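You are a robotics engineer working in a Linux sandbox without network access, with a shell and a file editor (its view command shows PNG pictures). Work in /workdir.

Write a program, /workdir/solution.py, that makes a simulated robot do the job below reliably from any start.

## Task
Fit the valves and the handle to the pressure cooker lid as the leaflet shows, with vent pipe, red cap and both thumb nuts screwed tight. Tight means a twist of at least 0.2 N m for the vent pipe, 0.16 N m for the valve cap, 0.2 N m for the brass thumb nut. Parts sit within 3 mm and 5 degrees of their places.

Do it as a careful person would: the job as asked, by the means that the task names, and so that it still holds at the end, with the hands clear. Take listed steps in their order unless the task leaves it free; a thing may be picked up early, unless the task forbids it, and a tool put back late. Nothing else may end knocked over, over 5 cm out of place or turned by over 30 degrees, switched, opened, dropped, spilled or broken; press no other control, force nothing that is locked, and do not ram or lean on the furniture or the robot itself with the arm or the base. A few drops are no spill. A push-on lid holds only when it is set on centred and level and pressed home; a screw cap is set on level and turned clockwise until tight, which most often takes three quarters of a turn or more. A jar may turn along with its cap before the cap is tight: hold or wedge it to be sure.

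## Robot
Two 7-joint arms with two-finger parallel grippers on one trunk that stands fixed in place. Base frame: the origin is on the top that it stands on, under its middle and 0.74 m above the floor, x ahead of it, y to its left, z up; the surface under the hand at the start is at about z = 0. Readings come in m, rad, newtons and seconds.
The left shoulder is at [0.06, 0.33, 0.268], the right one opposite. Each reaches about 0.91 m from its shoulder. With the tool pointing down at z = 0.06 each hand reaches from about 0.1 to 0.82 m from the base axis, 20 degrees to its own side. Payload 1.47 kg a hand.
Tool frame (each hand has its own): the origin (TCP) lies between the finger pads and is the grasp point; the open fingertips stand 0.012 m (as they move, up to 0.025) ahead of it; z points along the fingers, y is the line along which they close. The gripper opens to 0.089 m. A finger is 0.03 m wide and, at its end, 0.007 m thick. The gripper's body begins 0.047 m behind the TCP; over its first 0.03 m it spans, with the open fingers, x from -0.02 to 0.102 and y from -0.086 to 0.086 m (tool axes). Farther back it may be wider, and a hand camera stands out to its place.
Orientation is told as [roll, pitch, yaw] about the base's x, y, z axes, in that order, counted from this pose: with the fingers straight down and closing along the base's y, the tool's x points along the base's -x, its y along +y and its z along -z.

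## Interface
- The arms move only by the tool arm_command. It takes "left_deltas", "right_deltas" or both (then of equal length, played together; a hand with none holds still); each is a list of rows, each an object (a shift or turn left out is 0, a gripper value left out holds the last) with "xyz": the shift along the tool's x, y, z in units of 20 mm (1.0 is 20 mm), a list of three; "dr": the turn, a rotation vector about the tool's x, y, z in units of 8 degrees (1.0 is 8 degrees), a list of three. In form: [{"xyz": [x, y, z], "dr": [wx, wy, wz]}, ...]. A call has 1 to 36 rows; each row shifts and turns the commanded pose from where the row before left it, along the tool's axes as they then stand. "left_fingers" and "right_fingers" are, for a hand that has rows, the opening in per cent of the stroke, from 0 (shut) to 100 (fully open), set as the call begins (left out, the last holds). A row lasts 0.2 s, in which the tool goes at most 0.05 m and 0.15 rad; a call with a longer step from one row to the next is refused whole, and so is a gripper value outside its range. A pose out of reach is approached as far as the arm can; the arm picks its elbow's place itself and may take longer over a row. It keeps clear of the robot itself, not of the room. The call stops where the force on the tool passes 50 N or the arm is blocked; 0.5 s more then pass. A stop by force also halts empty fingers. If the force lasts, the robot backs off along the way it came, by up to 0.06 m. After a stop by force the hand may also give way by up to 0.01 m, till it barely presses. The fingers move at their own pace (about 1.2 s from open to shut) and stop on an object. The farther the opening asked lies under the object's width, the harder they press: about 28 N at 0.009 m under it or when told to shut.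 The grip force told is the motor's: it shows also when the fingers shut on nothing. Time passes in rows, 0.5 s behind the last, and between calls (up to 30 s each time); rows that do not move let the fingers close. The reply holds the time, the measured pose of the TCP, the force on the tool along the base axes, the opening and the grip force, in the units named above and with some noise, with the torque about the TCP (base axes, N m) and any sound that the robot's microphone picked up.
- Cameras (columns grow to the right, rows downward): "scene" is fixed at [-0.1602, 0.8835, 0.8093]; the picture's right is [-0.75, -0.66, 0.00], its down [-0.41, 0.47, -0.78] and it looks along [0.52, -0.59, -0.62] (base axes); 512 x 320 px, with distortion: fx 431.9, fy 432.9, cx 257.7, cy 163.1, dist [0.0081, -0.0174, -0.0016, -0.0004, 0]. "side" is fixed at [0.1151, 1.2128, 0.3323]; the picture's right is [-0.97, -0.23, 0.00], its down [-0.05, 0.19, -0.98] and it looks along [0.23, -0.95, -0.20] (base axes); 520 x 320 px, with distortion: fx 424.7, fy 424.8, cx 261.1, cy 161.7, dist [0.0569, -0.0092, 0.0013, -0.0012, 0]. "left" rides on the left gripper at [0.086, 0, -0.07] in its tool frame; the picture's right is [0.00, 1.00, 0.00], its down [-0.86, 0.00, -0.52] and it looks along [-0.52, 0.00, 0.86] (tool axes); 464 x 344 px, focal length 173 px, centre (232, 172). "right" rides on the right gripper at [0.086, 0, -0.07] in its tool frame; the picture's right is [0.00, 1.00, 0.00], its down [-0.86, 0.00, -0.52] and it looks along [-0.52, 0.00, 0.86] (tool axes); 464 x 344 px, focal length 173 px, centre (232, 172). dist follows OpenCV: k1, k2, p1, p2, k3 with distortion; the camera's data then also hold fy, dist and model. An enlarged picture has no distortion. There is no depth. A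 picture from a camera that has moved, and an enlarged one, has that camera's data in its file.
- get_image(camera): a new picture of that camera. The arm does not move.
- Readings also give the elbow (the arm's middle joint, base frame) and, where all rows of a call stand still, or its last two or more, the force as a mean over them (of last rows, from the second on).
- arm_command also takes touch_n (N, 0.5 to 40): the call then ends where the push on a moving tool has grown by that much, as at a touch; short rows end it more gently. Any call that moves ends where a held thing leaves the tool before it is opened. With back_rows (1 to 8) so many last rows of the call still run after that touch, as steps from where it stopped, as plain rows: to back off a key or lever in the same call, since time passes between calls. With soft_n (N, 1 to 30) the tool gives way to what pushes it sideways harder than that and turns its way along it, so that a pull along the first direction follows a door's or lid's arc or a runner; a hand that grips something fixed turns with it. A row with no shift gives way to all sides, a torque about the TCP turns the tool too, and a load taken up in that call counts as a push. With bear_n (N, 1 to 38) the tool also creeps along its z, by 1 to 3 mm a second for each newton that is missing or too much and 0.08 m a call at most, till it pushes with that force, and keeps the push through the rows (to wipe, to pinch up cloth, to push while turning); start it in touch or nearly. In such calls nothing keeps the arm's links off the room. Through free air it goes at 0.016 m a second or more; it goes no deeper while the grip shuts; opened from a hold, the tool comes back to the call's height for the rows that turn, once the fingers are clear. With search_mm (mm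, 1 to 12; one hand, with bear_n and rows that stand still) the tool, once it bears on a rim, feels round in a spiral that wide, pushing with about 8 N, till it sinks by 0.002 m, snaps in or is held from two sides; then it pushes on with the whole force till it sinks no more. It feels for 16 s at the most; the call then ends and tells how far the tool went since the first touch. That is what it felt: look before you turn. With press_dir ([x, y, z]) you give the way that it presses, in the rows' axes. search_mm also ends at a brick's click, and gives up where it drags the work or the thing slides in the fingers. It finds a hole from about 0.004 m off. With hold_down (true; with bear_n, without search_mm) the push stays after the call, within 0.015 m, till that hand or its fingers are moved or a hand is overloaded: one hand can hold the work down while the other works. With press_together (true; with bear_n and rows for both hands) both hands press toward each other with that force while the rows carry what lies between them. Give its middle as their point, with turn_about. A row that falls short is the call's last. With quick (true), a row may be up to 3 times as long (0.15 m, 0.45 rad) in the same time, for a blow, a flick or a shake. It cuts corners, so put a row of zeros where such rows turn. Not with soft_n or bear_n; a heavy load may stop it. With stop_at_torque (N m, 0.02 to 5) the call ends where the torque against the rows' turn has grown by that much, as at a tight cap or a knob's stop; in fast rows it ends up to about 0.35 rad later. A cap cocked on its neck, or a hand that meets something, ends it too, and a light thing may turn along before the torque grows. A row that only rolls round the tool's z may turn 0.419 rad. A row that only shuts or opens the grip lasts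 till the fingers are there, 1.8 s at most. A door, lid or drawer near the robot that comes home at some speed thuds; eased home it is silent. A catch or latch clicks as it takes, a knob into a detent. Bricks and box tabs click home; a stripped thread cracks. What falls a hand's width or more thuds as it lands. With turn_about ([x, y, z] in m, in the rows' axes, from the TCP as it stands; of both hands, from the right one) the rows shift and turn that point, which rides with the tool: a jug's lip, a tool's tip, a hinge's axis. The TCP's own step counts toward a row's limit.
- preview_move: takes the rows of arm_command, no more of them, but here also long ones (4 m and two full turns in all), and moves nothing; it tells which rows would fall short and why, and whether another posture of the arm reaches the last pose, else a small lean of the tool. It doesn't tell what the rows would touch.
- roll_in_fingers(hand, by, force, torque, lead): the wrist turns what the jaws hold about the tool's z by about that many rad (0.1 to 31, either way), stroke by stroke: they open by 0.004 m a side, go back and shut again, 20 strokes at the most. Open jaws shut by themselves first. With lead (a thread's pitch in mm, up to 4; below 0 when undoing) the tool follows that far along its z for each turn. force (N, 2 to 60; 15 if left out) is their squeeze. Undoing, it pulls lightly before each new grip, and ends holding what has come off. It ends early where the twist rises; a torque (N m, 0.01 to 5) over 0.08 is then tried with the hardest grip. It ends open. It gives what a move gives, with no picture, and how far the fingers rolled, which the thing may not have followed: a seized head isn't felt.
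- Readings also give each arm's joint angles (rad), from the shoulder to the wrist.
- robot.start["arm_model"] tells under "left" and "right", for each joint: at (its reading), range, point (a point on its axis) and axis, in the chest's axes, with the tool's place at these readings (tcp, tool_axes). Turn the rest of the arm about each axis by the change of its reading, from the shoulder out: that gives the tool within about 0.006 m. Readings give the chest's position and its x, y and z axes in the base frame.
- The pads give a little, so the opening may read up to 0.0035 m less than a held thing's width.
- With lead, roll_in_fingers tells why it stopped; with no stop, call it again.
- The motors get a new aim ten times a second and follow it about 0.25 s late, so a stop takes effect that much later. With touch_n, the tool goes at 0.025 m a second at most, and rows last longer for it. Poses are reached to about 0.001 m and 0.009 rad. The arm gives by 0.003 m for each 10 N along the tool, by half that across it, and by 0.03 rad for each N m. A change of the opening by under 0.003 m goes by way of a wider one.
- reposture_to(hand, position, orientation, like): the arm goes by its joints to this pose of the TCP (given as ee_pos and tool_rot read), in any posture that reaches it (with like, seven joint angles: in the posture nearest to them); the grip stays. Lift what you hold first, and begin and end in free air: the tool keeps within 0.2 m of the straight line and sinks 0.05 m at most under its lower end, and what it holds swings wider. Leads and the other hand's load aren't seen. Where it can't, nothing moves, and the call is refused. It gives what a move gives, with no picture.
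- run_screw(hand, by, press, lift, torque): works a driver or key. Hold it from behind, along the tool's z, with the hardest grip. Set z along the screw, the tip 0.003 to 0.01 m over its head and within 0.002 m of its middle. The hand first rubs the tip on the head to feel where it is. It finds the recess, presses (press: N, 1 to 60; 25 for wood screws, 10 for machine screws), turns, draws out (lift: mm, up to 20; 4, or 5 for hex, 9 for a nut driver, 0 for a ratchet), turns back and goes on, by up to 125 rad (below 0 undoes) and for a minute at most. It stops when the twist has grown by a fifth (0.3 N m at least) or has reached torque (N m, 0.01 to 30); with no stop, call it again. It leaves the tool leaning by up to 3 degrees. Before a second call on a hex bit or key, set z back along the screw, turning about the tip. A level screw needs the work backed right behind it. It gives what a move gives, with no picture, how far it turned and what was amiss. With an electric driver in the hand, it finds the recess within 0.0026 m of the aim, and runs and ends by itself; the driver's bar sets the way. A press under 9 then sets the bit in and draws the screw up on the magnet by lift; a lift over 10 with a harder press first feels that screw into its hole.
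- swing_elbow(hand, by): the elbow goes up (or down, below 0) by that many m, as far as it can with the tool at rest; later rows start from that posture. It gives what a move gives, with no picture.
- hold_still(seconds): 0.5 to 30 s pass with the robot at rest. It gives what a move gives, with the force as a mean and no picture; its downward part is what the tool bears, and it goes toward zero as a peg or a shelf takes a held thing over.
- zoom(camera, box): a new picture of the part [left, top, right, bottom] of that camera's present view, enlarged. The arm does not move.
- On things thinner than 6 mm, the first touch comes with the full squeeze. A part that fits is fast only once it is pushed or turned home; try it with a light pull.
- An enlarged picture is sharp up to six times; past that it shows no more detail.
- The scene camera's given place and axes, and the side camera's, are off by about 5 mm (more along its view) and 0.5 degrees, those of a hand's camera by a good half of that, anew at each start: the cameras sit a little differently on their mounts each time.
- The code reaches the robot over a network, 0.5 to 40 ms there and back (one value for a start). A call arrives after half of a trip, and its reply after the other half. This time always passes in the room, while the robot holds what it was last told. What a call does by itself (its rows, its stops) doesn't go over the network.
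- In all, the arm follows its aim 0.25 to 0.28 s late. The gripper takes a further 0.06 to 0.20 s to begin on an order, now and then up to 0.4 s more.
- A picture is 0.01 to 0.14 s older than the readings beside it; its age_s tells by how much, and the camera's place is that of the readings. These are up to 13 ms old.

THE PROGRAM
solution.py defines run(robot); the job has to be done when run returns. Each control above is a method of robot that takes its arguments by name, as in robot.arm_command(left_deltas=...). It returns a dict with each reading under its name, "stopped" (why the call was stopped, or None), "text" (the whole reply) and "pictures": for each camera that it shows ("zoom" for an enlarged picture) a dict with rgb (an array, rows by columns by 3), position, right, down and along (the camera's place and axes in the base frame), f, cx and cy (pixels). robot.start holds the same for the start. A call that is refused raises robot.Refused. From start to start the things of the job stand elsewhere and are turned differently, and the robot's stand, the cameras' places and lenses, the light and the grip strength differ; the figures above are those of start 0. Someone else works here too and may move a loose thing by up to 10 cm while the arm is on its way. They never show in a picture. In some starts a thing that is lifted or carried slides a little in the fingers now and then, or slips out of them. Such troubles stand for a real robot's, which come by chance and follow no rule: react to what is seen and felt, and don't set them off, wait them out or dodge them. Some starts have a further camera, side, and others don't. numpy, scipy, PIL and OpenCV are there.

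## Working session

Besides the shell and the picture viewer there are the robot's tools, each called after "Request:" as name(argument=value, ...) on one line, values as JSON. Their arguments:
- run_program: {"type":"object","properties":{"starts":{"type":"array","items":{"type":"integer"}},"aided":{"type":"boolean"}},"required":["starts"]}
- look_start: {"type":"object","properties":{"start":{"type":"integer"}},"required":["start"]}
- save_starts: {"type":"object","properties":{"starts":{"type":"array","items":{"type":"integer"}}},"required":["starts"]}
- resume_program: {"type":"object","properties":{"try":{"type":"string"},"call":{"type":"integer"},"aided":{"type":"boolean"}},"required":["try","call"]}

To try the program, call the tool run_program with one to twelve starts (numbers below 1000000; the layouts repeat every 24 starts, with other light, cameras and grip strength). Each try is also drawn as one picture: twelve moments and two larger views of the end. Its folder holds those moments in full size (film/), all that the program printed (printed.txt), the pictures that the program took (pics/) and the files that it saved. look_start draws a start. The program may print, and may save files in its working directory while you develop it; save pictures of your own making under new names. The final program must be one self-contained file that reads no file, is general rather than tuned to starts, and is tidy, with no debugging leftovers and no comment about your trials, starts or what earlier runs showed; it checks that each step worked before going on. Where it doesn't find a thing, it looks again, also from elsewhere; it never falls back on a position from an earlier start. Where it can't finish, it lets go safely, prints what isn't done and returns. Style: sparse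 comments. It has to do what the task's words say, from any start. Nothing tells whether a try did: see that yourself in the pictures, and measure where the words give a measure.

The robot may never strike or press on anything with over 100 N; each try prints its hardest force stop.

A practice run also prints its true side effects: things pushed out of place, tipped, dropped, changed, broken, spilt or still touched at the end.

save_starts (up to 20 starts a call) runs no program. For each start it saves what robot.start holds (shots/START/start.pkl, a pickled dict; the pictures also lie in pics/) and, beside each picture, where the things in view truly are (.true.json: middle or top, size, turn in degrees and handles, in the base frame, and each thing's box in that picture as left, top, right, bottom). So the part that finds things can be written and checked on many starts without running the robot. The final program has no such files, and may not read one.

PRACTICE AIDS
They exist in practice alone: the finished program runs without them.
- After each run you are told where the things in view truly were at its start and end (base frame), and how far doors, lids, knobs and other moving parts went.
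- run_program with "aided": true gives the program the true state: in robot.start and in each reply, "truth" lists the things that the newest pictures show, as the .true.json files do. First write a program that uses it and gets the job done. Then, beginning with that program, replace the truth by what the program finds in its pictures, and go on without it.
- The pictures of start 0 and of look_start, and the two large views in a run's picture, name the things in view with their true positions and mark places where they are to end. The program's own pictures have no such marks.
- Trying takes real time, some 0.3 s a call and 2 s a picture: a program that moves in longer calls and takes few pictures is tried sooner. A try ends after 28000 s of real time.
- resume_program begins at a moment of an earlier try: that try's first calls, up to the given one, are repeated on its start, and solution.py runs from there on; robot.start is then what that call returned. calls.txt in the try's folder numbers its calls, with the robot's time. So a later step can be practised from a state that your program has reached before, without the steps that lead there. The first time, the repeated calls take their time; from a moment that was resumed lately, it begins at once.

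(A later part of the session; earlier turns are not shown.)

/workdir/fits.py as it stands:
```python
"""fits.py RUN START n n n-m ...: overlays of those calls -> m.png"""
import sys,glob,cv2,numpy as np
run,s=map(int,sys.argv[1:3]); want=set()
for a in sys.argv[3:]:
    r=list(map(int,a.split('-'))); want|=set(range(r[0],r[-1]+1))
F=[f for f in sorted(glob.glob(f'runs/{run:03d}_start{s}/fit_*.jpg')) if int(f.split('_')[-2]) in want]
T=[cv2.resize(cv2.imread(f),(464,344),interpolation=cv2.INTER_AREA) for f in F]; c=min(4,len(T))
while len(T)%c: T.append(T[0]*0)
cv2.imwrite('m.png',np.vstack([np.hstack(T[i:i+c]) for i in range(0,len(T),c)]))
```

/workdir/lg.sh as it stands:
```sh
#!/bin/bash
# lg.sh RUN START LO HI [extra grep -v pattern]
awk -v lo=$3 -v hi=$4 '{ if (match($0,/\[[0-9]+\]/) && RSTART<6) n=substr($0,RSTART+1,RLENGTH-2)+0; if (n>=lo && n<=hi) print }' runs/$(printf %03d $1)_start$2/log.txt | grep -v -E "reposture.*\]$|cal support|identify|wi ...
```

Request:
run_program(starts=[5,17,22,15,19,0,1,3,9,12,7,23], aided=true)

```text
start 5: the program ran to its end; ended at 1135 s after 598 calls; force stops 0; side effects: none; picture: runs/021_start5/film.png
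truly, at the start (base frame, m): cooker lid middle [0.346, 0.112, 0.03], turned 37.0 degrees; fibre washer middle [0.143, -0.115, 0.018], turned -139.0 degrees; pressure weight middle [0.225, -0.092, 0.019], turned -167.0 degrees; valve plunger middle [0.262, -0.131, 0.011], turned 112.0 degrees; lid handle middle [0.591, 0.345, 0.025], turned -72.0 degrees; vent pipe middle [0.088, 0.048, 0.02], turned 153.0 degrees; valve cap middle [0.024, -0.212, 0.014], turned -49.0 degrees; brass thumb nut middle [0.556, 0.208, 0.008], turned -102.0 degrees; brass thumb nut middle [0.171, 0.325, 0.008], turned 125.0 degrees; leaflet middle [0.637, -0.031, 0.133], turned -135.0 degrees; valve parts board middle [0.091, -0.123, 0.01], turned -139.0 degrees
truly, at the end (base frame, m): cooker lid middle [0.345, 0.112, 0.03], turned 36.0 degrees; fibre washer middle [0.273, 0.126, 0.038], turned -134.0 degrees; pressure weight middle [0.225, -0.092, 0.019], turned -167.0 degrees; valve plunger middle [0.352, 0.185, 0.05], turned 147.0 degrees; lid handle middle [0.366, 0.083, 0.061], turned 37.0 degrees; vent pipe middle [0.272, 0.126, 0.059], turned 62.0 degrees; valve cap middle [0.353, 0.186, 0.054], turned 60.0 degrees; brass thumb nut middle [0.297, 0.033, 0.051], turned -113.0 degrees; brass thumb nut middle [0.171, 0.325, 0.008], turned 125.0 degrees; leaflet middle [0.637, -0.031, 0.133], turned -135.0 degrees
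Not done: second thumb nut, weight (the nut is not where it was).

start 17: the program ran to its end; ended at 1466 s after 805 calls; force stops 0; side effects: none; picture: runs/021_start17/film.png
truly, at the start (base frame, m): cooker lid middle [0.321, -0.252, 0.03], turned 140.0 degrees; fibre washer middle [0.545, -0.384, 0.018], turned -52.0 degrees; pressure weight middle [0.458, -0.521, 0.019], turned 120.0 degrees; valve plunger middle [0.459, -0.346, 0.006], turned -140.0 degrees; lid handle middle [0.175, -0.009, 0.025], turned 37.0 degrees; vent pipe middle [0.535, -0.471, 0.028], turned -79.0 degrees; valve cap middle [0.482, -0.627, 0.016], turned 108.0 degrees; brass thumb nut middle [0.121, 0.032, 0.008], turned -107.0 degrees; brass thumb nut middle [0.06, -0.202, 0.008], turned -145.0 degrees; leaflet middle [0.53, -0.022, 0.133], turned -41.0 degrees; valve parts board middle [0.551, -0.437, 0.01], turned -52.0 degrees
truly, at the end (base frame, m): cooker lid middle [0.321, -0.25, 0.03], turned 139.0 degrees; fibre washer middle [0.324, -0.324, 0.038], turned -53.0 degrees; pressure weight middle [0.323, -0.325, 0.08], turned 154.0 degrees; lid handle middle [0.343, -0.224, 0.061], turned 139.0 degrees; vent pipe middle [0.323, -0.325, 0.059], turned 28.0 degrees; valve cap middle [0.247, -0.26, 0.054], turned -150.0 degrees; brass thumb nut middle [0.409, -0.28, 0.051], turned 70.0 degrees; brass thumb nut middle [0.279, -0.168, 0.051], turned 179.0 degrees; leaflet middle [0.53, -0.022, 0.133], turned -41.0 degrees

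start 22: the program ran to its end; ended at 1063 s after 602 calls; force stops 0; side effects: none; picture: runs/021_start22/film.png
truly, at the start (base frame, m): cooker lid middle [0.285, 0.224, 0.03], turned 89.0 degrees; fibre washer middle [0.242, -0.015, 0.018], turned -93.0 degrees; valve plunger middle [0.121, 0.043, 0.011], turned -116.0 degrees; lid handle middle [0.344, 0.435, 0.025], turned 179.0 degrees; vent pipe middle [0.199, -0.197, 0.02], turned 1.0 degrees; valve cap middle [0.173, -0.161, 0.014], turned 167.0 degrees; brass thumb nut middle [0.19, 0.418, 0.008], turned -13.0 degrees; brass thumb nut middle [0.285, 0.493, 0.008], turned -123.0 degrees; leaflet middle [0.565, 0.183, 0.133], turned -89.0 degrees; valve parts board middle [0.211, -0.059, 0.01], turned -93.0 degrees
truly, at the end (base frame, m): cooker lid middle [0.285, 0.224, 0.03], turned 89.0 degrees; fibre washer middle [0.229, 0.174, 0.038], turned -17.0 degrees; pressure weight middle [0.228, 0.175, 0.08], turned -105.0 degrees; lid handle middle [0.319, 0.224, 0.061], turned 89.0 degrees; vent pipe middle [0.229, 0.175, 0.059], turned 74.0 degrees; valve cap middle [0.231, 0.275, 0.054], turned 106.0 degrees; brass thumb nut middle [0.321, 0.309, 0.051], turned -164.0 degrees; brass thumb nut middle [0.318, 0.137, 0.051], turned 144.0 degrees; valve parts board middle [0.211, -0.059, 0.01], turned -93.0 degrees; leaflet middle [0.565, 0.183, 0.133], turned -89.0 degrees

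start 15: the program ran to its end; ended at 1086 s after 591 calls; force stops 1, the hardest at 50 N; side effects: none; picture: runs/021_start15/film.png
truly, at the start (base frame, m): cooker lid middle [0.408, -0.182, 0.03], turned 139.0 degrees; fibre washer middle [0.545, -0.381, 0.018], turned -52.0 degrees; pressure weight middle [0.445, -0.544, 0.019], turned 72.0 degrees; valve plunger middle [0.635, -0.225, 0.011], turned 91.0 degrees; lid handle middle [0.313, 0.033, 0.025], turned 44.0 degrees; vent pipe middle [0.481, -0.458, 0.023], turned -108.0 degrees; valve cap middle [0.627, -0.52, 0.016], turned -50.0 degrees; brass thumb nut middle [0.133, 0.042, 0.008], turned -140.0 degrees; brass thumb nut middle [0.184, -0.31, 0.008], turned -118.0 degrees; leaflet middle [0.67, -0.001, 0.133], turned -49.0 degrees; valve parts board middle [0.551, -0.433, 0.01], turned -52.0 degrees
truly, at the end (base frame, m): cooker lid middle [0.393, -0.19, 0.03], turned 134.0 degrees; fibre washer middle [0.388, -0.263, 0.038], turned -84.0 degrees; pressure weight middle [0.445, -0.544, 0.019], turned 72.0 degrees; valve plunger middle [0.319, -0.192, 0.05], turned 103.0 degrees; lid handle middle [0.418, -0.165, 0.061], turned -47.0 degrees; vent pipe middle [0.388, -0.264, 0.059], turned -98.0 degrees; valve cap middle [0.319, -0.191, 0.054], turned -16.0 degrees; brass thumb nut middle [0.478, -0.227, 0.051], turned 46.0 degrees; brass thumb nut middle [0.184, -0.31, 0.008], turned -118.0 degrees; leaflet middle [0.67, -0.001, 0.133], turned -49.0 degrees; valve parts board middle [0.552, -0.433, 0.01], turned -52.0 degrees
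Not done: second thumb nut, weight (the right arm can't make way).

start 19: the program ran to its end; ended at 1133 s after 541 calls; force stops 0; side effects: none; picture: runs/021_start19/film.png
truly, at the start (base frame, m): cooker lid middle [0.352, 0.257, 0.03], turned 89.0 degrees; fibre washer middle [0.263, 0.04, 0.018], turned -96.0 degrees; pressure weight middle [0.031, 0.189, 0.019], turned 94.0 degrees; valve plunger middle [0.14, 0.108, 0.011], turned 45.0 degrees; lid handle middle [0.428, 0.515, 0.025], turned -17.0 degrees; vent pipe middle [0.098, 0.058, 0.02], turned -146.0 degrees; valve cap middle [0.248, -0.126, 0.016], turned 2.0 degrees; brass thumb nut middle [0.151, 0.451, 0.008], turned -41.0 degrees; brass thumb nut middle [0.231, 0.494, 0.008], turned 69.0 degrees; valve parts board middle [0.23, -0.002, 0.01], turned -96.0 degrees; leaflet middle [0.626, 0.231, 0.133], turned -92.0 degrees
truly, at the end (base frame, m): cooker lid middle [0.351, 0.257, 0.03], turned 90.0 degrees; fibre washer middle [0.296, 0.207, 0.038], turned -98.0 degrees; pressure weight middle [0.031, 0.189, 0.019], turned 94.0 degrees; lid handle middle [0.387, 0.257, 0.061], turned -90.0 degrees; vent pipe middle [0.296, 0.207, 0.059], turned 177.0 degrees; valve cap middle [0.297, 0.307, 0.054], turned 82.0 degrees; brass thumb nut middle [0.269, 0.492, 0.008], turned -43.0 degrees; brass thumb nut middle [0.386, 0.171, 0.051], turned -37.0 degrees; leaflet middle [0.626, 0.231, 0.133], turned -92.0 degrees
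Not done: second thumb nut, weight (the nut has slipped).

start 0: the program ran to its end; ended at 1954 s after 954 calls; force stops 0; side effects: none; picture: runs/021_start0/film.png
truly, at the start (base frame, m): cooker lid middle [0.383, 0.199, 0.03], turned 93.0 degrees; fibre washer middle [0.226, -0.053, 0.018], turned -96.0 degrees; pressure weight middle [0.482, -0.144, 0.019], turned 157.0 degrees; valve plunger middle [0.462, -0.021, 0.011], turned -110.0 degrees; lid handle middle [0.478, 0.586, 0.025], turned -55.0 degrees; vent pipe middle [0.424, -0.112, 0.02], turned 164.0 degrees; valve cap middle [0.186, 0.291, 0.016], turned 116.0 degrees; brass thumb nut middle [0.247, 0.399, 0.008], turned -4.0 degrees; brass thumb nut middle [0.352, 0.535, 0.008], turned 14.0 degrees; leaflet middle [0.673, 0.184, 0.133], turned -93.0 degrees; valve parts board middle [0.193, -0.095, 0.01], turned -96.0 degrees
truly, at the end (base frame, m): cooker lid middle [0.385, 0.189, 0.03], turned 93.0 degrees; fibre washer middle [0.333, 0.136, 0.038], turned -129.0 degrees; pressure weight middle [0.482, -0.144, 0.019], turned 157.0 degrees; lid handle middle [0.42, 0.191, 0.061], turned -86.0 degrees; vent pipe middle [0.333, 0.136, 0.059], turned 100.0 degrees; valve cap middle [0.327, 0.236, 0.054], turned 128.0 degrees; brass thumb nut middle [0.415, 0.277, 0.052], turned 138.0 degrees; brass thumb nut middle [0.425, 0.105, 0.051], turned 135.0 degrees; valve parts board middle [0.193, -0.095, 0.01], turned -96.0 degrees
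Not done: second thumb nut, weight (the fingers have lost the second thumb nut).

start 1: the program ran to its end; ended at 961 s after 543 calls; force stops 0; side effects: none; picture: runs/021_start1/film.png
truly, at the start (base frame, m): cooker lid middle [0.383, -0.241, 0.03], turned 135.0 degrees; fibre washer middle [0.529, -0.376, 0.018], turned -45.0 degrees; pressure weight middle [0.369, -0.525, 0.019], turned -145.0 degrees; valve plunger middle [0.647, -0.419, 0.011], turned 41.0 degrees; lid handle middle [0.043, -0.2, 0.025], turned -135.0 degrees; vent pipe middle [0.6, -0.345, 0.02], turned 137.0 degrees; valve cap middle [0.638, -0.287, 0.016], turned 164.0 degrees; brass thumb nut middle [0.197, 0.148, 0.008], turned 130.0 degrees; brass thumb nut middle [0.178, 0.058, 0.008], turned -83.0 degrees; leaflet middle [0.622, 0.023, 0.133], turned -52.0 degrees; valve parts board middle [0.541, -0.428, 0.01], turned -45.0 degrees
truly, at the end (base frame, m): cooker lid middle [0.367, -0.24, 0.03], turned 138.0 degrees; fibre washer middle [0.368, -0.314, 0.038], turned -69.0 degrees; pressure weight middle [0.367, -0.314, 0.08], turned -114.0 degrees; valve plunger middle [0.294, -0.246, 0.05], turned 72.0 degrees; lid handle middle [0.39, -0.214, 0.061], turned -42.0 degrees; vent pipe middle [0.367, -0.314, 0.059], turned 157.0 degrees; valve cap middle [0.293, -0.247, 0.054], turned -166.0 degrees; brass thumb nut middle [0.327, -0.156, 0.051], turned -31.0 degrees; brass thumb nut middle [0.454, -0.272, 0.051], turned -166.0 degrees; leaflet middle [0.622, 0.023, 0.133], turned -52.0 degrees

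start 3: the program ran to its end; ended at 961 s after 575 calls; force stops 0; side effects: none; picture: runs/021_start3/film.png
truly, at the start (base frame, m): cooker lid middle [0.445, -0.174, 0.03], turned 135.0 degrees; fibre washer middle [0.501, -0.414, 0.018], turned -41.0 degrees; pressure weight middle [0.744, -0.206, 0.019], turned -91.0 degrees; valve plunger middle [0.73, -0.314, 0.011], turned -111.0 degrees; lid handle middle [0.215, 0.011, 0.025], turned -133.0 degrees; vent pipe middle [0.594, -0.379, 0.02], turned -147.0 degrees; valve cap middle [0.683, -0.419, 0.016], turned -55.0 degrees; brass thumb nut middle [0.217, -0.293, 0.008], turned 88.0 degrees; brass thumb nut middle [0.102, 0.022, 0.008], turned -122.0 degrees; valve parts board middle [0.516, -0.464, 0.01], turned -41.0 degrees; leaflet middle [0.604, 0.043, 0.133], turned -45.0 degrees
truly, at the end (base frame, m): cooker lid middle [0.446, -0.175, 0.03], turned 135.0 degrees; fibre washer middle [0.444, -0.25, 0.038], turned 0.0 degrees; pressure weight middle [0.443, -0.25, 0.08], turned -59.0 degrees; valve plunger middle [0.373, -0.179, 0.05], turned -80.0 degrees; lid handle middle [0.472, -0.151, 0.061], turned 135.0 degrees; vent pipe middle [0.443, -0.25, 0.059], turned -134.0 degrees; valve cap middle [0.372, -0.179, 0.054], turned -1.0 degrees; brass thumb nut middle [0.41, -0.09, 0.051], turned 117.0 degrees; brass thumb nut middle [0.532, -0.211, 0.051], turned 147.0 degrees; valve parts board middle [0.517, -0.464, 0.01], turned -41.0 degrees; leaflet middle [0.604, 0.043, 0.133], turned -45.0 degrees

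start 9: the program ran to its end; ended at 539 s after 320 calls; force stops 0; side effects: none; picture: runs/021_start9/film.png
truly, at the start (base frame, m): cooker lid middle [0.416, -0.148, 0.03], turned 131.0 degrees; fibre washer middle [0.551, -0.418, 0.018], turned -73.0 degrees; pressure weight middle [0.633, -0.211, 0.019], turned 58.0 degrees; valve plunger middle [0.688, -0.288, 0.011], turned 75.0 degrees; lid handle middle [0.174, 0.03, 0.025], turned -49.0 degrees; vent pipe middle [0.617, -0.284, 0.02], turned -123.0 degrees; valve cap middle [0.26, -0.338, 0.016], turned -121.0 degrees; brass thumb nut middle [0.32, 0.109, 0.008], turned 58.0 degrees; brass thumb nut middle [0.15, -0.071, 0.008], turned 165.0 degrees; valve parts board middle [0.537, -0.47, 0.01], turned -73.0 degrees; leaflet middle [0.632, 0.042, 0.133], turned -47.0 degrees
truly, at the end (base frame, m): cooker lid middle [0.414, -0.152, 0.03], turned 130.0 degrees; fibre washer middle [0.404, -0.227, 0.038], turned -58.0 degrees; pressure weight middle [0.633, -0.211, 0.019], turned 58.0 degrees; valve plunger middle [0.595, -0.289, 0.006], turned -30.0 degrees; lid handle middle [0.174, 0.03, 0.025], turned -49.0 degrees; vent pipe middle [0.404, -0.226, 0.059], turned -118.0 degrees; valve cap middle [0.26, -0.338, 0.016], turned -121.0 degrees; brass thumb nut middle [0.32, 0.109, 0.008], turned 58.0 degrees; brass thumb nut middle [0.15, -0.071, 0.008], turned 165.0 degrees; leaflet middle [0.632, 0.042, 0.133], turned -47.0 degrees
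Not done: plunger, cap, handle, first thumb nut, second thumb nut, weight (the plunger is not where it was).

start 12: the program ran to its end; ended at 865 s after 492 calls; force stops 0; side effects: none; picture: runs/021_start12/film.png
truly, at the start (base frame, m): cooker lid middle [0.394, -0.17, 0.03], turned 133.0 degrees; fibre washer middle [0.626, -0.348, 0.018], turned -51.0 degrees; pressure weight middle [0.662, -0.218, 0.019], turned -95.0 degrees; valve plunger middle [0.399, -0.455, 0.011], turned -80.0 degrees; lid handle middle [0.092, 0.151, 0.025], turned 99.0 degrees; vent pipe middle [0.597, -0.253, 0.02], turned -177.0 degrees; valve cap middle [0.262, -0.307, 0.016], turned 67.0 degrees; brass thumb nut middle [0.294, 0.083, 0.008], turned -86.0 degrees; brass thumb nut middle [0.096, -0.139, 0.008], turned -166.0 degrees; leaflet middle [0.664, 0.003, 0.133], turned -49.0 degrees; valve parts board middle [0.633, -0.401, 0.01], turned -51.0 degrees
truly, at the end (base frame, m): cooker lid middle [0.391, -0.18, 0.03], turned 135.0 degrees; fibre washer middle [0.388, -0.255, 0.038], turned -67.0 degrees; pressure weight middle [0.387, -0.255, 0.08], turned -82.0 degrees; valve plunger middle [0.317, -0.183, 0.05], turned -36.0 degrees; lid handle middle [0.416, -0.155, 0.061], turned -45.0 degrees; vent pipe middle [0.387, -0.255, 0.059], turned 177.0 degrees; valve cap middle [0.317, -0.183, 0.054], turned 102.0 degrees; brass thumb nut middle [0.356, -0.095, 0.051], turned 144.0 degrees; brass thumb nut middle [0.477, -0.217, 0.051], turned -137.0 degrees

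start 7: the program ran to its end; ended at 1203 s after 609 calls; force stops 0; side effects: none; picture: runs/021_start7/film.png
truly, at the start (base frame, m): cooker lid middle [0.313, -0.151, 0.03], turned 129.0 degrees; fibre washer middle [0.44, -0.397, 0.018], turned -47.0 degrees; pressure weight middle [0.59, -0.303, 0.019], turned -85.0 degrees; valve plunger middle [0.543, -0.278, 0.011], turned 81.0 degrees; lid handle middle [0.132, 0.105, 0.025], turned -138.0 degrees; vent pipe middle [0.472, -0.487, 0.028], turned 3.0 degrees; valve cap middle [0.477, -0.281, 0.016], turned 13.0 degrees; brass thumb nut middle [-0.017, -0.246, 0.008], turned -140.0 degrees; brass thumb nut middle [0.122, -0.018, 0.008], turned -74.0 degrees; leaflet middle [0.544, 0.019, 0.133], turned -45.0 degrees; valve parts board middle [0.451, -0.449, 0.01], turned -47.0 degrees
truly, at the end (base frame, m): cooker lid middle [0.302, -0.152, 0.03], turned 130.0 degrees; fibre washer middle [0.292, -0.226, 0.038], turned -43.0 degrees; pressure weight middle [0.59, -0.303, 0.019], turned -85.0 degrees; valve plunger middle [0.229, -0.149, 0.05], turned 120.0 degrees; lid handle middle [0.329, -0.13, 0.061], turned 130.0 degrees; vent pipe middle [0.292, -0.226, 0.059], turned 23.0 degrees; valve cap middle [0.228, -0.149, 0.054], turned 59.0 degrees; brass thumb nut middle [-0.017, -0.246, 0.008], turned -140.0 degrees; brass thumb nut middle [0.385, -0.196, 0.051], turned -111.0 degrees; leaflet middle [0.544, 0.019, 0.133], turned -45.0 degrees
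Not done: second thumb nut, weight (the nut is not where it was).

start 23: the program ran to its end; ended at 1448 s after 676 calls; force stops 0; side effects: none; picture: runs/021_start23/film.png
truly, at the start (base frame, m): cooker lid middle [0.357, -0.244, 0.03], turned 136.0 degrees; fibre washer middle [0.446, -0.445, 0.018], turned -38.0 degrees; pressure weight middle [0.657, -0.327, 0.019], turned -157.0 degrees; valve plunger middle [0.628, -0.497, 0.011], turned -42.0 degrees; lid handle middle [0.211, 0.055, 0.025], turned 114.0 degrees; vent pipe middle [0.566, -0.452, 0.02], turned -93.0 degrees; valve cap middle [0.415, -0.476, 0.024], turned 158.0 degrees; brass thumb nut middle [0.078, -0.241, 0.008], turned -117.0 degrees; brass thumb nut middle [0.129, -0.008, 0.008], turned -57.0 degrees; valve parts board middle [0.464, -0.494, 0.01], turned -38.0 degrees; leaflet middle [0.622, -0.056, 0.133], turned -42.0 degrees
truly, at the end (base frame, m): cooker lid middle [0.351, -0.246, 0.03], turned 134.0 degrees; fibre washer middle [0.346, -0.321, 0.038], turned -60.0 degrees; pressure weight middle [0.657, -0.327, 0.019], turned -157.0 degrees; valve plunger middle [0.277, -0.249, 0.05], turned -2.0 degrees; lid handle middle [0.376, -0.221, 0.061], turned -46.0 degrees; vent pipe middle [0.346, -0.321, 0.059], turned -136.0 degrees; valve cap middle [0.277, -0.248, 0.054], turned -165.0 degrees; brass thumb nut middle [0.078, -0.241, 0.008], turned -117.0 degrees; brass thumb nut middle [0.436, -0.284, 0.051], turned 151.0 degrees; leaflet middle [0.622, -0.056, 0.133], turned -42.0 degrees
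Not done: second thumb nut, weight (refused: it found no way there; nothing moved).
```

```bash
cd /workdir; for s in 5 17 22 15 19 0 1 3 9 12 7 23; do echo "== $s $(tail -1 runs/021_start$s/log.txt | cut -c1-12)"; grep -E "SETBACK|=====|SLID|screwed" runs/021_start$s/log.txt | sed -E 's/ real=[0-9]+//; s/SETBACK why=//; s/===== step=/\n  #/; s/thumb //g; s/screwed tight=/scr /; s/start=[0-9.]+ //; s/refused: it found no way there; nothing moved/REF/; s/is not where it was/NOTTHERE/' | tr -d '\n' | sed 's/  #/ #/g' | cut -c1-1100; echo; done
```

```text
== 5 real 1992.34
 [74]  #washer [113]  #vent pipe [182] scr True end=2.93 [190]  #plunger [228]  #cap [282] REF [333] scr True end=1.5 [341]  #handle [388]  #first nut [437] scr True end=6.86 [445]  #second nut [459] the nut NOTTHERE [483] the nut NOTTHERE [502] the nut NOTTHERE [524] the nut NOTTHERE [547] the nut NOTTHERE [571] the nut NOTTHERE [594] the nut NOTTHERE

== 17 real 2291.88
 [66]  #washer [99]  #vent pipe [156] scr False end=-0.27 [183] the vent pipe does not screw home [187] SLID shift=1.67 tilt=0.85 [239] scr True end=2.82 [247]  #plunger [264] the left arm can't make way [267] SLID shift=0.08 tilt=2.44 [292] the left arm can't make way [324] the left arm can't make way [416] REF [461]  #cap [535] scr True end=1.54 [544]  #handle [595]  #first nut [616] the nut has slipped [653] SLID shift=1.95 tilt=1.27 [688] scr True end=5.69 [696]  #second nut [755] scr True end=6.93 [763]  #weight

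== 22 real 1761.10
 [10] REF [78]  #washer [112]  #vent pipe [127] the vent pipe NOTTHERE [189] scr True end=2.7 [198]  #plunger [238]  #cap [344] scr True end=1.46 [353]  #handle [403]  #first nut [492] scr True end=6.82 [500]  #second nut [554] scr True end=6.6 [562]  #weight

== 15 real 1945.69
 [73]  #washer [89] the fingers did not close on the washer [107] the fingers did not close on the washer [175]  #vent pipe [214] scr True end=2.5 [222]  #plunger [255]  #cap [294] scr True end=1.49 [302]  #handle [317] the handle NOTTHERE [401]  #first nut [457] scr True end=6.22 [465] the first nut is not home [474]  #second nut [497] the left hand does not get where it is sent [518] no clear way for the left arm [531] no clear way for the left arm [552] the left hand does not get where it is sent [554] the right arm can't make way [578] the left hand does not get where it is sent [580] the right arm can't make way

== 19 real 2063.21
 [57]  #washer [90]  #vent pipe [170] scr True end=2.87 [178]  #plunger [213]  #cap [264] scr True end=1.42 [272]  #handle [319]  #first nut [330] the nut NOTTHERE [394] scr True end=6.92 [402]  #second nut [414] the nut NOTTHERE [433] the nut NOTTHERE [452] the nut NOTTHERE [471] the nut NOTTHERE [490] the nut NOTTHERE [509] the nut NOTTHERE [535] the nut has slipped

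== 0 real 3489.20
 [66]  #washer [88] SLID shift=0.87 tilt=6.21 [88] the washer has slid in the fingers [135]  #vent pipe [155] the vent pipe has slipped [212] scr True end=2.84 [220]  #plunger [259]  #cap [281] the right hand does not get where it is sent [285] the left arm can't make way [336] scr True end=1.45 [347]  #handle [399]  #first nut [415] the nut NOTTHERE [479] scr True end=6.64 [487]  #second nut [503] the nut NOTTHERE [542] the nut has slipped [576] SLID shift=1.14 tilt=1.31 [632] scr False end=3.73 [674] the second nut does not screw home [678] SLID shift=1.49 tilt=1.32 [706] SLID shift=0.22 tilt=9.38 [706] the nut has slid in the fingers [744] SLID shift=0.29 tilt=0.06 [796] scr False end=3.68 [841] the second nut does not screw home [845] SLID shift=2.9 tilt=5.44 [879] SLID shift=1.46 tilt=0.57 [889] stopped in row 10 (left hand): the held thing left the tool; the commanded pose is now the measured one [915] scr False end=3.37 [940] the fingers have lost the second nut

== 1 real 1676.86
 [67]  #washer [103]  #vent pipe [114] the vent pipe NOTTHERE [165] scr True end=2.82 [173]  #plunger [210]  #cap [258] scr True end=1.42 [266]  #handle [306] SLID shift=0.96 tilt=0.34 [328] SLID shift=1.13 tilt=1.2 [343]  #first nut [403] scr True end=6.87 [411]  #second nut [431] the nut has slipped [432] the nut has slipped [495] scr True end=6.77 [503]  #weight

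== 3 real 1684.64
 [73]  #washer [88] the fingers did not close on the washer [98] the washer NOTTHERE [118] the washer NOTTHERE [164]  #vent pipe [207] scr True end=2.89 [215]  #plunger [253]  #cap [298] scr True end=1.44 [306]  #handle [351]  #first nut [467] scr True end=6.84 [475]  #second nut [528] scr True end=6.92 [536]  #weight

== 9 real 874.109
 [67]  #washer [101]  #vent pipe [143] scr True end=2.75 [151]  #plunger [162] the plunger NOTTHERE [210] the plunger NOTTHERE [233] the plunger NOTTHERE [257] the plunger NOTTHERE [277] the plunger NOTTHERE [297] the plunger NOTTHERE [317] the plunger NOTTHERE

== 12 real 1538.48
 [71]  #washer [106]  #vent pipe [144] scr True end=2.86 [152]  #plunger [188]  #cap [229] scr True end=1.51 [237]  #handle [260] the left arm can't make way [322]  #first nut [381] scr True end=6.84 [389]  #second nut [450] scr True end=6.51 [458]  #weight

== 7 real 2022.36
 [62]  #washer [100]  #vent pipe [144] scr True end=2.64 [152]  #plunger [192]  #cap [238] scr True end=1.2 [246]  #handle [298]  #first nut [320] the nut NOTTHERE [391] scr True end=6.54 [402]  #second nut [420] the nut NOTTHERE [452] the nut NOTTHERE [483] the nut NOTTHERE [515] the nut NOTTHERE [543] the nut NOTTHERE [573] the nut NOTTHERE [608] the nut NOTTHERE

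== 23 real 2329.53
 [70]  #washer [103]  #vent pipe [167] scr False end=-0.29 [193] the vent pipe does not screw home [197] SLID shift=1.24 tilt=1.39 [254] scr True end=1.89 [262]  #plunger [298]  #cap [342] scr True end=1.5 [350]  #handle [397]  #first nut [412] REF [438] the nut NOTTHERE [500] scr True end=6.91 [508]  #second nut [525] REF [548] the nut NOTTHERE [579] REF [602] REF [611] REF [636] the nut NOTTHERE [663] REF
```

```bash
cd /workdir; W=190 ./lg.sh 21 5 445 484 "truth|load|cal" | head -40; python3 fits.py 21 5 446-459; cp m.png ma.png;  python3 fits.py 21 7 403-420; cp m.png mb.png; python3 fits.py 21 9 200-210; python3 -c "
import cv2,numpy as np
I=[cv2.imread(f) for f in ('ma.png','mb.png','m.png')]; w=max(i.shape[1] for i in I)
cv2.imwrite('m.png',np.vstack([np.pad(i,((0,0),(0,w-i.shape[1]),(0,0))) for i in I]))"
```

```text
 [445] inspect merit=0.88 p=[-0.17 0.32 7.85] tilt=0.84 other=0.43
 [445] inspect 
 [445] align d=[-0.33 0.15 0. ] turn=0.0 p=[344.1 111.67 0. ] yaw=36.67
 [445] ===== step=second thumb nut real=1299
 [454] examine nut merit=1.12 d=[-0.75 1.34 -0. ] axis=[0. 0. 1.] views=2
 [454] examine 
 [454] plan side=right cost=1.84 place=[0.36 0.36 0. ]
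 [456] t=772 r {'right_fingers': 46.4} p=[173.99 325.69 100.86] w=41.6 F=[-0.3, -0.2, 0.5]
 [457] t=774 r {'touch_n': 5} p=[174.89 325.69 51.76] w=41.6 F=[-0.3, -0.2, 0.3]
 [459] take nut support=0.0 d=[-1.14 -0.47 -0. ] p=[169.9 324.86 7.45]
 [459] SETBACK why=the nut is not where it was
 [460] t=777 r {} p=[175.07 324.84 121.55] w=41.6 F=[0.4, -0.1, 0.0]
 [466] lid rim=0.9 support=0.86 p=[345.71 111.32 0. ] yaw=36.51
 [479] examine nut merit=1.14 d=[0.88 0.08 0. ] axis=[0. 0. 1.] views=2
 [479] examine 
 [479] plan side=right cost=2.02 place=[0.36 0.36 0. ]
 [481] t=839 r {'touch_n': 5} p=[174.17 323.62 49.76] w=41.6 F=[0.2, 0.3, 0.2]
 [483] take nut support=0.0 d=[-1.24 -0.15 0. ] p=[169.93 325.2 7.45]
 [483] SETBACK why=the nut is not where it was
 [484] t=842 r {} p=[174.52 324.37 119.92] w=41.6 F=[0.1, 0.4, 0.0]
```

View /workdir/m.png

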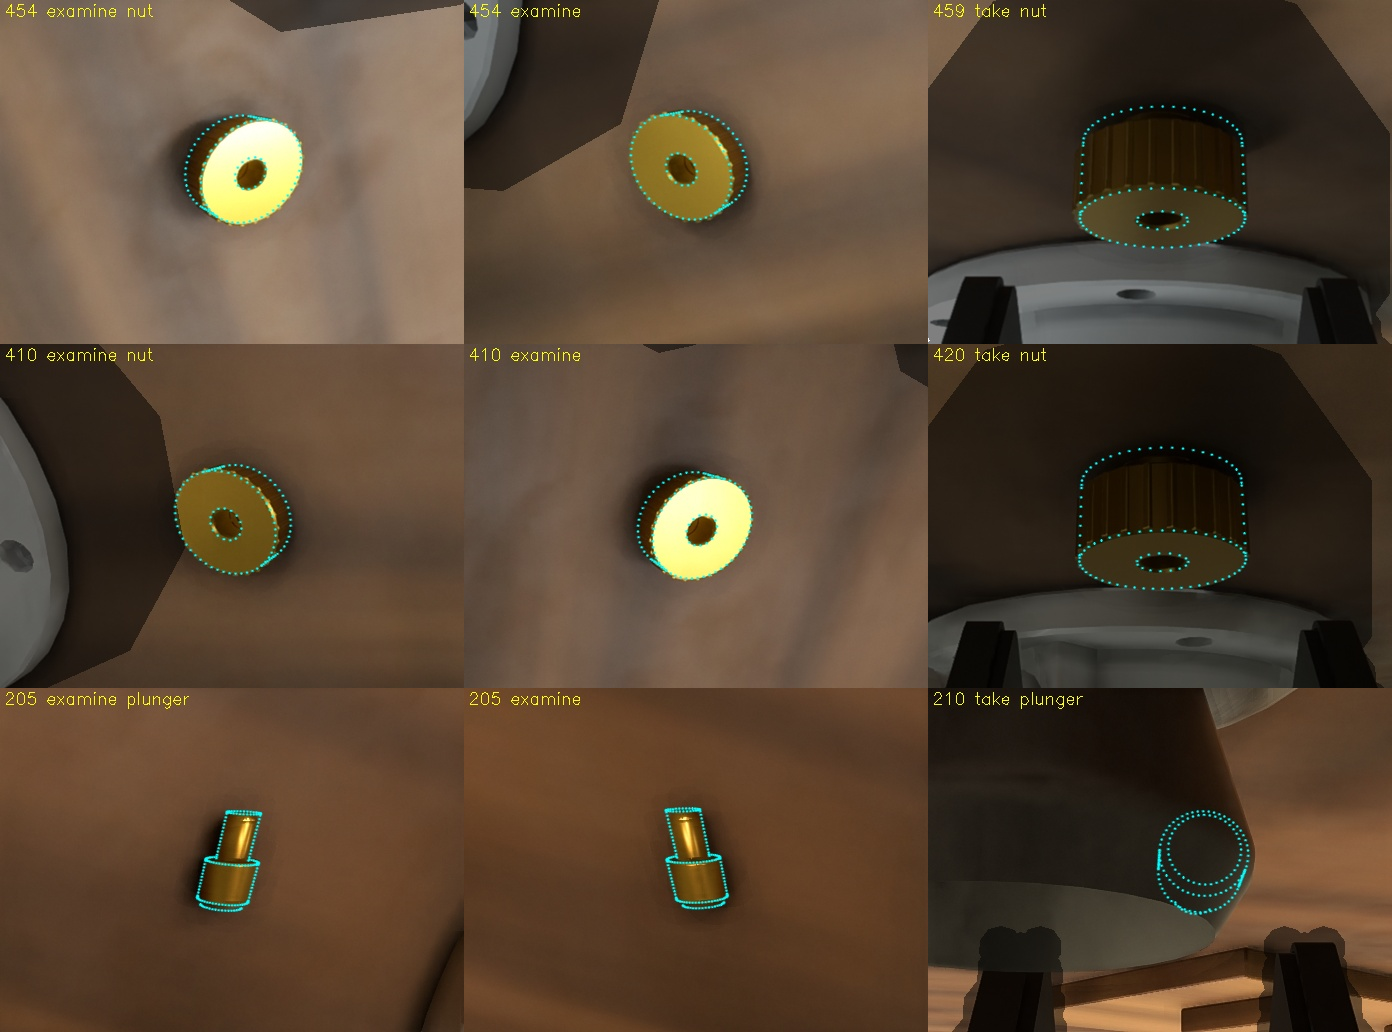

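```bash
cd /workdir && wc -l src/*.py
```

```text
    85 src/a_geom.py
   182 src/b_shapes.py
   186 src/c_view.py
    88 src/d_table.py
   121 src/e_body.py
   124 src/f_room.py
   351 src/g_arm.py
   115 src/h_grasp.py
   111 src/i_sight.py
   198 src/j_find.py
   198 src/k_scout.py
    47 src/k_wrench.py
   302 src/l_job.py
  2108 total
```

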